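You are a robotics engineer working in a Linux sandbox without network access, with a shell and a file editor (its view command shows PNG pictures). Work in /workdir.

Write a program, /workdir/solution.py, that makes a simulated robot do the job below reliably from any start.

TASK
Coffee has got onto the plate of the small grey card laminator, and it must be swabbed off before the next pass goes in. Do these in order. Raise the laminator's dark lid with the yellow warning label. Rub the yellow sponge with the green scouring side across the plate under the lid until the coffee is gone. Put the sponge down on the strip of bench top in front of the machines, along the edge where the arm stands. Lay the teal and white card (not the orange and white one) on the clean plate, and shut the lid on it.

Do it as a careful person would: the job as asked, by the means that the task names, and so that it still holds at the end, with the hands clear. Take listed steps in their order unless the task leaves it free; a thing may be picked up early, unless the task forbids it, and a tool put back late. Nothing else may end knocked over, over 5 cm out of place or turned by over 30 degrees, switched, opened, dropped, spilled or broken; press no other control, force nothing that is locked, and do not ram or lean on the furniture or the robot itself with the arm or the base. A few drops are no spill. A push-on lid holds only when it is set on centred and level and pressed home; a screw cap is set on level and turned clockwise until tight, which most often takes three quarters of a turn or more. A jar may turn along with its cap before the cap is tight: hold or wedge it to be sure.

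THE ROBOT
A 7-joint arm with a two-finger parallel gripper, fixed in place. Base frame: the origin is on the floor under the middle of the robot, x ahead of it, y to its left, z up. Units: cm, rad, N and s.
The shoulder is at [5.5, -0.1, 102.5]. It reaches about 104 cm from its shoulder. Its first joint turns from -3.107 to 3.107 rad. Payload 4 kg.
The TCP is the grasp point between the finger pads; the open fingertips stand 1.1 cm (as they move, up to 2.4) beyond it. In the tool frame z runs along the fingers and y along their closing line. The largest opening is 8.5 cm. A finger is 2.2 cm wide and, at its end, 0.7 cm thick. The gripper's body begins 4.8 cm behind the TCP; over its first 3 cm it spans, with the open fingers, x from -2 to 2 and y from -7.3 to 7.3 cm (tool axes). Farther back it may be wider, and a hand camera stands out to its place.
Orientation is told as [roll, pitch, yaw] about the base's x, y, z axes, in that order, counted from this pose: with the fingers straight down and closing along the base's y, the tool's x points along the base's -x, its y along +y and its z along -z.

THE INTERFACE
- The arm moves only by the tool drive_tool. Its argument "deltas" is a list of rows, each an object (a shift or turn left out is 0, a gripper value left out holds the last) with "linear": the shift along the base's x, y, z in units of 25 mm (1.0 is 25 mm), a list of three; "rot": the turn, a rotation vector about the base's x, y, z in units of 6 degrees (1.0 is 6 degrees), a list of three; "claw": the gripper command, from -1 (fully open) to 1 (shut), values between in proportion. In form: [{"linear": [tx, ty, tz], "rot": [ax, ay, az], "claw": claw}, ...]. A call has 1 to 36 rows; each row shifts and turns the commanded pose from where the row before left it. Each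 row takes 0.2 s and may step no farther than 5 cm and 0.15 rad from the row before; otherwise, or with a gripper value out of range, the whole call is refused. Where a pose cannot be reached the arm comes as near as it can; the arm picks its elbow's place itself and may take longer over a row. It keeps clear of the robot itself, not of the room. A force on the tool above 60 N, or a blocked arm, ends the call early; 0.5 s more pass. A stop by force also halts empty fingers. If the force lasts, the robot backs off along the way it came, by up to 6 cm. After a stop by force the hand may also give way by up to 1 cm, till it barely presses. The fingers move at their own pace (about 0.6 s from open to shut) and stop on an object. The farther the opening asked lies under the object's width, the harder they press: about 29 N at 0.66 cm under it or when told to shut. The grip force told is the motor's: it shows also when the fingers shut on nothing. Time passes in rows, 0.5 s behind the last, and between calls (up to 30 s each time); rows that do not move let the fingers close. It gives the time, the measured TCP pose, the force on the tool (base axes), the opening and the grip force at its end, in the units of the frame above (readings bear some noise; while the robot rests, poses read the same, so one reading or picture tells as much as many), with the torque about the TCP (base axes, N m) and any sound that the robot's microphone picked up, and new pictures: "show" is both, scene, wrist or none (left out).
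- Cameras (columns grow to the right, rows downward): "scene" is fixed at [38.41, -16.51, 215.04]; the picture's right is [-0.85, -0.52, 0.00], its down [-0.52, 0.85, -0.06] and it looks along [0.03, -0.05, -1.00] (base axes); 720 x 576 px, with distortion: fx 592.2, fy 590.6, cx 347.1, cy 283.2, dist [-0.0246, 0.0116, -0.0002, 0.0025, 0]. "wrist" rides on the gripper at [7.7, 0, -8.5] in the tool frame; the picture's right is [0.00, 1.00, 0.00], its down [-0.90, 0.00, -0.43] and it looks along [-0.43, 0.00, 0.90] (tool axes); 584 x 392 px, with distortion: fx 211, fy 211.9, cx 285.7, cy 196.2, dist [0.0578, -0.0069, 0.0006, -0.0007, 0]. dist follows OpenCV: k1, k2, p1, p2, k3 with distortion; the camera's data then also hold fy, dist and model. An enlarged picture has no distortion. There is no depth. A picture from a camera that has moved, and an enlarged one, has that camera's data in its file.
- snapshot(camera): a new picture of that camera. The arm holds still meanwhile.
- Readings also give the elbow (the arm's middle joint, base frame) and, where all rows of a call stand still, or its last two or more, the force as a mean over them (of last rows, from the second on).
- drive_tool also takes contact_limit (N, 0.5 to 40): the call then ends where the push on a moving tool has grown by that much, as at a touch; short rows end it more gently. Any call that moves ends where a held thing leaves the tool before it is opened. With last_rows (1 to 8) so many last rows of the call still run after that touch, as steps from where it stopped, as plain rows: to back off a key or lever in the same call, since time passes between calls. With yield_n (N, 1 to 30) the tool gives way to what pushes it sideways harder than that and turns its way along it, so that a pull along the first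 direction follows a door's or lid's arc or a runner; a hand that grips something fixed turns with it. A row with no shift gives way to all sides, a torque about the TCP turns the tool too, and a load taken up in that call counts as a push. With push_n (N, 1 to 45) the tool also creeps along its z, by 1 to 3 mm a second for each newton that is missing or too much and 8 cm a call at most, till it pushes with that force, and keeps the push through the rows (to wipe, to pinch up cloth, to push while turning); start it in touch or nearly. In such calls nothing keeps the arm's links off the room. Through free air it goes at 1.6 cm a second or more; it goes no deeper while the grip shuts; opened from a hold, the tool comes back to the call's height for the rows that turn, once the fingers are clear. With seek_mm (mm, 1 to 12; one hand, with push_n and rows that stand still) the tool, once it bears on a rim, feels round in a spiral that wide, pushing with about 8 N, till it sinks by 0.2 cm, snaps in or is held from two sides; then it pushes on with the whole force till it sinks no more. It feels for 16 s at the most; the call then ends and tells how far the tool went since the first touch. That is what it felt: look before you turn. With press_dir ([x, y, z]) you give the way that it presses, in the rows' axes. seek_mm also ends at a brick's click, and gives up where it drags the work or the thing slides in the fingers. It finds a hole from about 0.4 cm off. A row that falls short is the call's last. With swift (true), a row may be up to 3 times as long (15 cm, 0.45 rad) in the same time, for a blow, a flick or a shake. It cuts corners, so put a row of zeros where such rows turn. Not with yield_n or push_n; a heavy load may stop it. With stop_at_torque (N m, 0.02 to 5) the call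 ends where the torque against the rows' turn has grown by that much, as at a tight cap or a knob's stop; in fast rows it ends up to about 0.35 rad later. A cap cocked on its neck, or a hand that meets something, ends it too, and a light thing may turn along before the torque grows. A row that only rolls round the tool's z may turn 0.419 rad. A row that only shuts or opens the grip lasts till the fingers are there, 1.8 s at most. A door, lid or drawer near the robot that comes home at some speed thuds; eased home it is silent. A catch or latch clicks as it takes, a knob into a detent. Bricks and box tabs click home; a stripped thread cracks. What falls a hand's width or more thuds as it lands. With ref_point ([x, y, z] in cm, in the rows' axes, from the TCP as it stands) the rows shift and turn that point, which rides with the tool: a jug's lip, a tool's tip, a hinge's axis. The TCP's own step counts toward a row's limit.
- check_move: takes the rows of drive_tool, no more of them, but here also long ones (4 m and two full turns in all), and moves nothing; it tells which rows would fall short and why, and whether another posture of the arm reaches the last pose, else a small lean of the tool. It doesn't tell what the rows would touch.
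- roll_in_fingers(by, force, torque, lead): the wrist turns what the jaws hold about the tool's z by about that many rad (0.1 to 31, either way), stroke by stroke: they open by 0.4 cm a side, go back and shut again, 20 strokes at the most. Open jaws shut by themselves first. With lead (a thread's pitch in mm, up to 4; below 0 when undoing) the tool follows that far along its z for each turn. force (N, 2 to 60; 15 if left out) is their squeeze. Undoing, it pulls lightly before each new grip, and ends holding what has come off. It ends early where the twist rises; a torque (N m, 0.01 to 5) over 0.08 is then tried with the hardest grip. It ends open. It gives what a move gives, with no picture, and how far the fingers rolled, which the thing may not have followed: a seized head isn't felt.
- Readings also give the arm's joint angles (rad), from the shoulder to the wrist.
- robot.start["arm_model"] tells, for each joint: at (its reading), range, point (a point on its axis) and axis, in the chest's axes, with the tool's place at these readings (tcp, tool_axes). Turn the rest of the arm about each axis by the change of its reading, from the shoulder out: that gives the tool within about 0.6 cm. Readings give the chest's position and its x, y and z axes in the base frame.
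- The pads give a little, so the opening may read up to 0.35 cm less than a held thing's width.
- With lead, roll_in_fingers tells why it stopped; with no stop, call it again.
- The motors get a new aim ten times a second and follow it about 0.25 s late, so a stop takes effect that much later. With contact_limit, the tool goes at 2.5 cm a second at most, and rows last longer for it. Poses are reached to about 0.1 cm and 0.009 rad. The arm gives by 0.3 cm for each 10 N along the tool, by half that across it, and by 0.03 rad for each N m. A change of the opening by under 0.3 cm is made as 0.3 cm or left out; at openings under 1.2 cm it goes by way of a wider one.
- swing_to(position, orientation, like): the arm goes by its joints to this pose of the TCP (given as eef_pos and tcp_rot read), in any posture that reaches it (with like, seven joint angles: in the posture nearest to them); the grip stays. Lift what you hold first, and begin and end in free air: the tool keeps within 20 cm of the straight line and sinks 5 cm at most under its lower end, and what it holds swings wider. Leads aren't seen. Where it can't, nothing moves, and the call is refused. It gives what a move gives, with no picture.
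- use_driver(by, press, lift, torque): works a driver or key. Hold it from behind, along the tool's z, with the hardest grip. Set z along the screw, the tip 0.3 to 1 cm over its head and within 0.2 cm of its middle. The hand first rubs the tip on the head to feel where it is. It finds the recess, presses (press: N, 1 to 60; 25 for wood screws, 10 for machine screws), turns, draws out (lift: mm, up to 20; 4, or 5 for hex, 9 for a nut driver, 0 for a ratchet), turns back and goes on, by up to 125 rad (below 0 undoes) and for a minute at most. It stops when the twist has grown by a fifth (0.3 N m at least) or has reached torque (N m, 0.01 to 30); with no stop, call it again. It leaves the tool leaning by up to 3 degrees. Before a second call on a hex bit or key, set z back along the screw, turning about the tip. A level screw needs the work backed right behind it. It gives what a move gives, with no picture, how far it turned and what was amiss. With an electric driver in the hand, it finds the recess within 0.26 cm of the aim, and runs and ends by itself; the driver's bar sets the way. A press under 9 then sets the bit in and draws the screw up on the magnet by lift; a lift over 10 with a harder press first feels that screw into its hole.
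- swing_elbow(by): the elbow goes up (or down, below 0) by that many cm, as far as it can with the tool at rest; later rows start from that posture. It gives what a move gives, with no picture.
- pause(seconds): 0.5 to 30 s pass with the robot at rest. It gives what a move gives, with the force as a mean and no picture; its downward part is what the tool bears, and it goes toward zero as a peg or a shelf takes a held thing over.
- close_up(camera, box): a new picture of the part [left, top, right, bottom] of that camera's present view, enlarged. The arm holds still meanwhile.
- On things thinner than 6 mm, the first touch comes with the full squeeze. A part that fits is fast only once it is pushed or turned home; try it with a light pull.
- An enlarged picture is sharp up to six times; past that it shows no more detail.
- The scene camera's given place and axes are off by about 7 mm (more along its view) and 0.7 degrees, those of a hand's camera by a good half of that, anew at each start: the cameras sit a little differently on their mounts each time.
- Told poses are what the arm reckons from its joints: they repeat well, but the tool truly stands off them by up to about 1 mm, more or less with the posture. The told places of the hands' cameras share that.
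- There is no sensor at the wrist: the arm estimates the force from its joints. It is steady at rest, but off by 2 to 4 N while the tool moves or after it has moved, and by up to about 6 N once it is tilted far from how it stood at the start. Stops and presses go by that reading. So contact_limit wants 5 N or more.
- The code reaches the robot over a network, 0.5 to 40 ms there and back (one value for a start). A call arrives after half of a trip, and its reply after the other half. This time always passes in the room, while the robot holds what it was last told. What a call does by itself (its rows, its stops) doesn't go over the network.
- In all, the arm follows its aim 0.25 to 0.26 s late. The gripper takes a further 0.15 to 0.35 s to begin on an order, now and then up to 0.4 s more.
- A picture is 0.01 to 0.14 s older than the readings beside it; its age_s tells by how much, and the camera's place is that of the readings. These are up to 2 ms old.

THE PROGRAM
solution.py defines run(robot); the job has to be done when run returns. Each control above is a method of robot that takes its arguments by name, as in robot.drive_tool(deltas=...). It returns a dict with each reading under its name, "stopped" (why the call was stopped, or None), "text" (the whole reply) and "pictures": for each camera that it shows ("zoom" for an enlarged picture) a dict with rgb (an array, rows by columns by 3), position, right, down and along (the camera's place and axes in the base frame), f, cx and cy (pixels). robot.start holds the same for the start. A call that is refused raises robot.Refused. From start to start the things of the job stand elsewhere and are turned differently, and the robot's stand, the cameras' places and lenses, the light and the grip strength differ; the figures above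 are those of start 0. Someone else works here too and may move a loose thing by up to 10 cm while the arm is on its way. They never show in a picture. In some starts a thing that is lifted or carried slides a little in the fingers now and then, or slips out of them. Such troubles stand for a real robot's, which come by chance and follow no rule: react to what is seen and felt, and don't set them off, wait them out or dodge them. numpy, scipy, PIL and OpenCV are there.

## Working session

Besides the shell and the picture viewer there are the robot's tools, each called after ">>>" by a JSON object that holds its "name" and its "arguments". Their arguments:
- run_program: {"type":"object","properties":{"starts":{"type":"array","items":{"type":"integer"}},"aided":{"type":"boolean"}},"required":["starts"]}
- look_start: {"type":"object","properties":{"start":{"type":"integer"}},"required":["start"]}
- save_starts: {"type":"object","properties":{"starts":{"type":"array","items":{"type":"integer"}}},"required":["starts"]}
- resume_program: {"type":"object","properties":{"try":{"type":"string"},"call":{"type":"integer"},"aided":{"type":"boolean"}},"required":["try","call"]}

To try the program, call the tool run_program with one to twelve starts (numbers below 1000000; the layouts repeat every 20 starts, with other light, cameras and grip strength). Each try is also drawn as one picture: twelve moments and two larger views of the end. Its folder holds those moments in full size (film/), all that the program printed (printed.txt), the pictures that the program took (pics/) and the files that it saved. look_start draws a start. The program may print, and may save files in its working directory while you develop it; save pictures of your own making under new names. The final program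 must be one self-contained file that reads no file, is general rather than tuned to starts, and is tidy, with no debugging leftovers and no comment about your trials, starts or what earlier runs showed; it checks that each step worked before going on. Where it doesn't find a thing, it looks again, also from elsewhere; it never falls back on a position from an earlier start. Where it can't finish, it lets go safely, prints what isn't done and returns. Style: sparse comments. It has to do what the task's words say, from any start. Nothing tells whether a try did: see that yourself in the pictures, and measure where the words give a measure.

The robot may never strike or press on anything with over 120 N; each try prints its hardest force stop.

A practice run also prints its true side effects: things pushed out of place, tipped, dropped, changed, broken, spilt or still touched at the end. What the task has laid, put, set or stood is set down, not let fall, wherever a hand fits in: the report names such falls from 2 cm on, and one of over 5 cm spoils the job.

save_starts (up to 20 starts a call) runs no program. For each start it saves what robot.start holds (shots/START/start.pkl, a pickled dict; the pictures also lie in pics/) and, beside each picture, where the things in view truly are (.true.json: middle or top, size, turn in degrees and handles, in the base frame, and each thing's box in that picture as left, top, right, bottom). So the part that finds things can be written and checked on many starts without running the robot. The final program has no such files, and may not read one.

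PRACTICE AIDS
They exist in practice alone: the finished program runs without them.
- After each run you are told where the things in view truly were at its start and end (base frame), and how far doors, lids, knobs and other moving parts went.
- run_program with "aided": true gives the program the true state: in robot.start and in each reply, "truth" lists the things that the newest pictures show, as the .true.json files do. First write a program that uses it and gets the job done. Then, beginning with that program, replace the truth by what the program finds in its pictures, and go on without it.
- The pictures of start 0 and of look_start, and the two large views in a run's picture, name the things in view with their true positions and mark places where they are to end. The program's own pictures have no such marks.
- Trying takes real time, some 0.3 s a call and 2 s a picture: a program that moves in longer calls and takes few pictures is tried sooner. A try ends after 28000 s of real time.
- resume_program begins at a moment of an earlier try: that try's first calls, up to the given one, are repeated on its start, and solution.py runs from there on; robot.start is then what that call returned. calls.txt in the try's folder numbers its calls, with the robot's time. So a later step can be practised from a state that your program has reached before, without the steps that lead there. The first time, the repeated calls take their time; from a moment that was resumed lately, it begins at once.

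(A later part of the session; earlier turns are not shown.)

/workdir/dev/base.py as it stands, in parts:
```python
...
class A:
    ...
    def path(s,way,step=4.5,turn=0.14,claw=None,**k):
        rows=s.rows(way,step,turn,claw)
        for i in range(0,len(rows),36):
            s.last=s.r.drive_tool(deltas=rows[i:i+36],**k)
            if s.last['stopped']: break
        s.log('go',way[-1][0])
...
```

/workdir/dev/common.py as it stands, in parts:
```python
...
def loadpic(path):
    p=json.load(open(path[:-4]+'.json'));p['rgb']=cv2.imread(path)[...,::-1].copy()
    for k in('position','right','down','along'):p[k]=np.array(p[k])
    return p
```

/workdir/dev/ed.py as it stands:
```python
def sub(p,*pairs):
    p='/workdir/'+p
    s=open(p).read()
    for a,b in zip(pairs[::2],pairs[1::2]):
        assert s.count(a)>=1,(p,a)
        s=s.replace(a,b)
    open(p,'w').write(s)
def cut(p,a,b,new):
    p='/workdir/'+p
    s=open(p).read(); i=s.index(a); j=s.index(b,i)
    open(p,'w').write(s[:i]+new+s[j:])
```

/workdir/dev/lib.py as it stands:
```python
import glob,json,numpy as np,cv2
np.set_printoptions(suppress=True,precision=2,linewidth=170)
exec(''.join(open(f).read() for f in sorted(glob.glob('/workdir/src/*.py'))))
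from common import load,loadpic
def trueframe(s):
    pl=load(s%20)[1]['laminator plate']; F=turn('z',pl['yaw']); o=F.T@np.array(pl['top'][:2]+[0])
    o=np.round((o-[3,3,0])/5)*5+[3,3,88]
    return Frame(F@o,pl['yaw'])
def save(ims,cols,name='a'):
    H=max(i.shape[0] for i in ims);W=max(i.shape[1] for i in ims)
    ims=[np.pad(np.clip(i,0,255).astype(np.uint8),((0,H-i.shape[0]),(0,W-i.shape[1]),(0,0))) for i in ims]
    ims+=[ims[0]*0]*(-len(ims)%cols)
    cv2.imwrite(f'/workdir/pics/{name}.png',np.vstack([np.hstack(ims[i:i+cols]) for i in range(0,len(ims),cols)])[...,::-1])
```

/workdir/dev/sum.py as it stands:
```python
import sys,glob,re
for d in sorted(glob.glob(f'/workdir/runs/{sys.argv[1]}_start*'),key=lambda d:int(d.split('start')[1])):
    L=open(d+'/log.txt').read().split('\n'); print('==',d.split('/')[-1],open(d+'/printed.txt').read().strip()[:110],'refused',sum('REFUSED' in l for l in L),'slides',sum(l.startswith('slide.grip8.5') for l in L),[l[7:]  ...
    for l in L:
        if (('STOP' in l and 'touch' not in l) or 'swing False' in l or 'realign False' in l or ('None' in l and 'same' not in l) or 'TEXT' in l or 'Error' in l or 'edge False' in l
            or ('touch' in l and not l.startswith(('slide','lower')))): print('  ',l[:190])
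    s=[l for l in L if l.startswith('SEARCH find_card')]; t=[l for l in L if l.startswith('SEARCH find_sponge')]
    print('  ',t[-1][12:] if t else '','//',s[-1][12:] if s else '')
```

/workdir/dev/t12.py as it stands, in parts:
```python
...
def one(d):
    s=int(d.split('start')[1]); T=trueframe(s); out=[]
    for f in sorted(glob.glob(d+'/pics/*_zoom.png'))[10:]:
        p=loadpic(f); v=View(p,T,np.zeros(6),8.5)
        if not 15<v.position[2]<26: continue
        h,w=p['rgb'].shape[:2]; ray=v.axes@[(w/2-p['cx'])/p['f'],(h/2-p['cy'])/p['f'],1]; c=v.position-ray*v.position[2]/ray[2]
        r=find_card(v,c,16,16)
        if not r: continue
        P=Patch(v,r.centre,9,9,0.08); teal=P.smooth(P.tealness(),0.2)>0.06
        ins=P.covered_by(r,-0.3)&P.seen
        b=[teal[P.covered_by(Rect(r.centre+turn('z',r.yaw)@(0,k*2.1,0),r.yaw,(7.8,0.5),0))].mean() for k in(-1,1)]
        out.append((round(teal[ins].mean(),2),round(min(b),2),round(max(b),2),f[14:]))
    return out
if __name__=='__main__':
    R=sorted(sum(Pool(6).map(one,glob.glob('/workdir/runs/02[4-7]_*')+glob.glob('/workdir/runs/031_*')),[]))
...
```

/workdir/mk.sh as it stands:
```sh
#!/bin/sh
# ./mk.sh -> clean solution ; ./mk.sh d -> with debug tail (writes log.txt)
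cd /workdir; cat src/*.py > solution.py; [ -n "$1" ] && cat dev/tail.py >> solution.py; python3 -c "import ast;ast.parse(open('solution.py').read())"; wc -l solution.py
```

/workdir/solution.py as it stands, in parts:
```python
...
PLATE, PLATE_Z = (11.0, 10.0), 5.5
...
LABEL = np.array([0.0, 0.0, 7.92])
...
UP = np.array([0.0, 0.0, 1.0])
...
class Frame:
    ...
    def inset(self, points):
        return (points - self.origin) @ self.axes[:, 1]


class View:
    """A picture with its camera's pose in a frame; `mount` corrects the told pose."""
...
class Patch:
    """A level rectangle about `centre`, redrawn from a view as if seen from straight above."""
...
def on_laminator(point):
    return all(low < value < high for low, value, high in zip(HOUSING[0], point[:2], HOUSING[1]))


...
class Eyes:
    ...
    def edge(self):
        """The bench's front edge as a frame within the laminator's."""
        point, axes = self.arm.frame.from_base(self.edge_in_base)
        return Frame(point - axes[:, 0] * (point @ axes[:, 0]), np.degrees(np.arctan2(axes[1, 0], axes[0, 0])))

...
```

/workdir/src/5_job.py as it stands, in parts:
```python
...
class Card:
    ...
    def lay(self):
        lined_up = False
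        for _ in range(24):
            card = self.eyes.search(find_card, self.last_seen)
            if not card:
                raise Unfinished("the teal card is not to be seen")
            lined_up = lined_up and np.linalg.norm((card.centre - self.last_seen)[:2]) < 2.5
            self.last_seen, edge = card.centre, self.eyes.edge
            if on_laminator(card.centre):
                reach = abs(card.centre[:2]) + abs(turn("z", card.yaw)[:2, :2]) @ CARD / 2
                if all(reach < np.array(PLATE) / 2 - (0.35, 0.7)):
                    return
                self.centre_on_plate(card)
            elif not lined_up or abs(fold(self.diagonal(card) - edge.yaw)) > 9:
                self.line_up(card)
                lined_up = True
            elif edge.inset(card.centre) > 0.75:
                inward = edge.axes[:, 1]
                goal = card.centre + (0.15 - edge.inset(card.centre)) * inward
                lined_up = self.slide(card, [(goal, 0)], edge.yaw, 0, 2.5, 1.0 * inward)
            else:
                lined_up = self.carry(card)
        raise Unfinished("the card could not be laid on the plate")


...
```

```bash
cd /workdir && ./mk.sh && python3 dev/sum.py 032 | cut -c1-170; for s in 1 2 6 14; do echo == $s; tac runs/032_start$s/log.txt | sed '/carry.grip0.0/q' | tac | sed '/carry.grip1.4/q' | cut -c1-135 | tail -n +3; done
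```

```text
1231 solution.py
== 032_start0 The job is done. refused 0 slides 7 ['0.000']
   carry.move STOP t306 [ -5.28 -22.32  11.23] e[ 0.01 -0.04  0.04] F[1.2 0.1 1.1] w0.0/23.4 |   
   sponge [-16.61 -25.47   3.2 ] -59.2 s0.91 | [-16.65 -25.45   1.53] 0.0 t91.2 // card [0.03 0.12 5.58] -1.1 s0.96 | [0.02 0.13 5.43] -0.8 t0
== 032_start1 The job is done. refused 0 slides 8 ['0.000']
    swing False [ -2.85 -18.01  12.63] q[-1.2   0.29  0.03  2.29 -0.91 -0.6  -1.12] dq0.04 the held thing left the tool; the commanded pose is now the measured one
   carry.move STOP t421 [ -5.36 -22.18  11.22] e[-0.06  0.03  0.02] F[-0.2 -3.2 -0.4] w0.0/18.4 | [  0.19 -18.81   0.2 ] -1.4 t0  
   sponge [-14.25 -25.03   3.2 ] -59.5 s0.93 | [-14.14 -24.93   1.8 ] 0.0 t91.2 // card [-0.07  0.22  5.58] -0.0 s0.95 | [-0.02  0.21  5.7 ] -0.4 t0
== 032_start2 The job is done. refused 0 slides 4 ['0.000']
   carry.move STOP t252 [ -5.31 -22.21  11.2 ] e[-0.06  0.03  0.02] F[ 1.8  0.9 -1.3] w0.0/30.6 | [ -0.04 -18.87  -0.07] -2.0 t180  
   sponge [-28.86 -25.19   3.2 ] 0.0 s0.69 | [-29.03 -25.4    1.53] 0.0 t91.2 // card [-0.19  0.51  5.58] 3.5 s0.93 | [-0.13  0.44  5.43] 3.0 t0
== 032_start6 The job is done. refused 0 slides 6 ['0.000']
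   carry.move STOP t295 [ -5.26 -22.22  11.13] e[-0.06 -0.   -0.06] F[ 4.  -2.  -0.2] w0.0/28.3 |   
   sponge [-12.63 -25.35   3.2 ] -89.1 s0.91 | [-12.51 -25.36   1.53] 0.0 t91.2 // card [0.   0.15 5.58] -0.0 s0.96 | [0.02 0.08 5.43] 0.2 t0
== 032_start9 The job is done. refused 0 slides 4 ['0.000']
   carry.move STOP t244 [ -5.33 -22.31  11.26] e[-0.08  0.    0.02] F[-2.2  0.5 -2.5] w0.0/23.9 |   
   sponge [-23.  -25.    3.2] -60.4 s0.83 | [-22.93 -25.18   1.6 ] 0.0 t91.2 // card [-0.13  0.01  5.58] 1.2 s0.96 | [0.03 0.1  5.5 ] 0.7 t0
== 032_start14 The job is done. refused 18 slides 4 ['0.000']
    swing False [-12.36 -29.48  19.68] q[-0.97 -0.12  0.04  2.   -0.41  0.91  0.83] dq0.14 
    swing False [-13.13 -33.36  20.1 ] q[-1.21 -0.19 -0.14  2.   -0.33  0.99  0.75] dq0.19 
    swing False [-16.67 -33.71  11.41] q[-1.06 -0.16 -0.06  2.29 -0.41  0.7   0.88] dq0.28 
   carry.move STOP t247 [ -5.31 -22.06  11.18] e[-0.06  0.12 -0.01] F[-0.  -1.5  0.1] w0.0/34.1 |   
    swing False [-17.04 -30.91  13.1 ] q[-0.96 -0.11  0.05  2.2  -0.5   0.81  1.  ] dq0.20 
   sponge [-14.09 -25.22   3.2 ] -60.2 s0.82 | [-14.16 -25.32   1.51] 0.0 t91.2 // card [0.05 0.22 5.58] 0.0 s0.96 | [0.08 0.16 5.41] -0.1 t0
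== 1
carry.move t496 [  0.71 -23.8   12.05] e[ 0.07 -0.07  0.06] F[ 1.3 -1.1 -1.1] w0.12/14.7 | [  0.68 -19.88   8.9 ] 50.6 t40  
  via [ -0.21 -22.38  14.16] LOAD
  via [ -1.23 -20.88  14.26] LOAD
  via [ -2.18 -19.39  14.42] LOAD
 swing True [ -3.13 -18.    12.51] q[-1.18  0.3   0.02  2.29 -0.93 -0.63 -1.07] dq0.02 
carry.move t507 [-3.14 -1.88 12.02] e[-0.03  0.08 -0.03] F[-1.2 -0.3 -0.6] w0.12/14.6 | [0.54 0.63 9.6 ] -4.4 t30  
carry.move t509 [-3.13 -1.92 10.7 ] e[-0.02  0.04  0.  ] F[-1.9 -2.5  1.2] w0.12/14.7 | [0.61 0.56 8.2 ] -4.4 t30  
carry.grip1.4 t510 [-3.14 -1.92 10.68] e[-0.03  0.04 -0.02] F[-1.5 -2.5  0.5] w1.4/0.0 | [0.4  0.49 7.9 ] -3.4 t26  
== 2
carry.move t332 [ -0.4  -23.69  12.06] e[-0.06  0.04  0.07] F[-0.1 -0.2 -1.3] w0.07/29.9 | [ -0.32 -19.86   8.83] -50.0 t140  
  via [ -1.12 -22.21  14.16] LOAD
  via [ -1.71 -20.83  14.34] LOAD
  via [ -2.43 -19.38  14.46] LOAD
 swing True [ -3.11 -17.94  12.49] q[-1.35  0.45  0.05  2.01 -0.84 -0.46 -1.01] dq0.05 
carry.move t346 [-3.13 -1.85 11.98] e[-0.02  0.11 -0.07] F[ 0.5  0.1 -0.1] w0.12/30.7 | [0.37 0.79 9.43] -1.0 t30  
carry.move t348 [-3.12 -1.88 10.62] e[-0.01  0.08 -0.08] F[ 0.5  1.5 -0.1] w0.12/30.0 | [0.37 0.79 8.03] -1.0 t30  
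carry.grip1.4 t349 [-3.12 -1.9  10.64] e[-0.01  0.07 -0.06] F[ 0.5  1.6 -0.8] w1.4/0.1 | [0.22 0.65 7.73] 0.0 t27  
== 6
carry.move t376 [ -0.35 -23.62  11.99] e[-0.    0.03  0.07] F[ 4.8 -1.  -0.2] w0.08/27.2 | [ -0.32 -19.92   8.83] -50.8 t140  
  via [ -0.96 -22.26  14.09] LOAD
  via [ -1.63 -20.82  14.23] LOAD
  via [ -2.35 -19.41  14.31] LOAD
 swing True [ -3.03 -17.91  12.46] q[-0.5   0.39  0.03  2.12  2.25  0.53  2.12] dq0.03 
carry.move t387 [-3.04 -1.86 11.97] e[ 0.    0.06 -0.03] F[ 4.  -2.3 -0.7] w0.08/27.0 | [0.51 0.48 9.53] -3.8 t30  
carry.move t389 [-3.01 -1.91 10.59] e[ 0.03  0.01 -0.06] F[ 3.6 -2.6  0.3] w0.08/27.2 | [0.61 0.38 8.13] -3.8 t30  
carry.grip1.4 t390 [-3.04 -1.89 10.67] e[0.   0.03 0.02] F[ 3.8 -2.1  0.2] w1.4/0.0 | [0.41 0.38 7.83] -2.8 t27  
== 14
carry.move t328 [ -0.07 -23.72  11.98] e[-0.08 -0.09  0.07] F[ 0.6 -1.8 -1.8] w0.08/34.1 | [  0.05 -19.94   8.81] -51.1 t140  
  via [ -0.86 -22.27  17.04] LOAD
  via [ -1.62 -20.77  17.23] LOAD
  via [ -2.24 -19.33  17.32] LOAD
 swing True [ -2.98 -17.9   12.45] q[-0.44  0.27  0.04  2.33 -0.85 -0.61 -1.11] dq0.04 
carry.move t338 [-2.98 -1.91 11.91] e[ 0.04 -0.   -0.08] F[-1.4 -1.7 -1.2] w0.08/34.0 | [0.58 0.46 9.41] -4.1 t30  
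carry.move t340 [-2.92 -1.88 10.55] e[ 0.1   0.03 -0.09] F[ 0.2 -1.6 -0.3] w0.08/33.8 | [0.68 0.46 8.11] -4.1 t30  
carry.grip1.4 t341 [-2.98 -1.85 10.66] e[0.04 0.06 0.02] F[ 0.5 -1.4 -0.7] w1.41/0.1 | [0.48 0.46 7.81] -3.1 t27  
```

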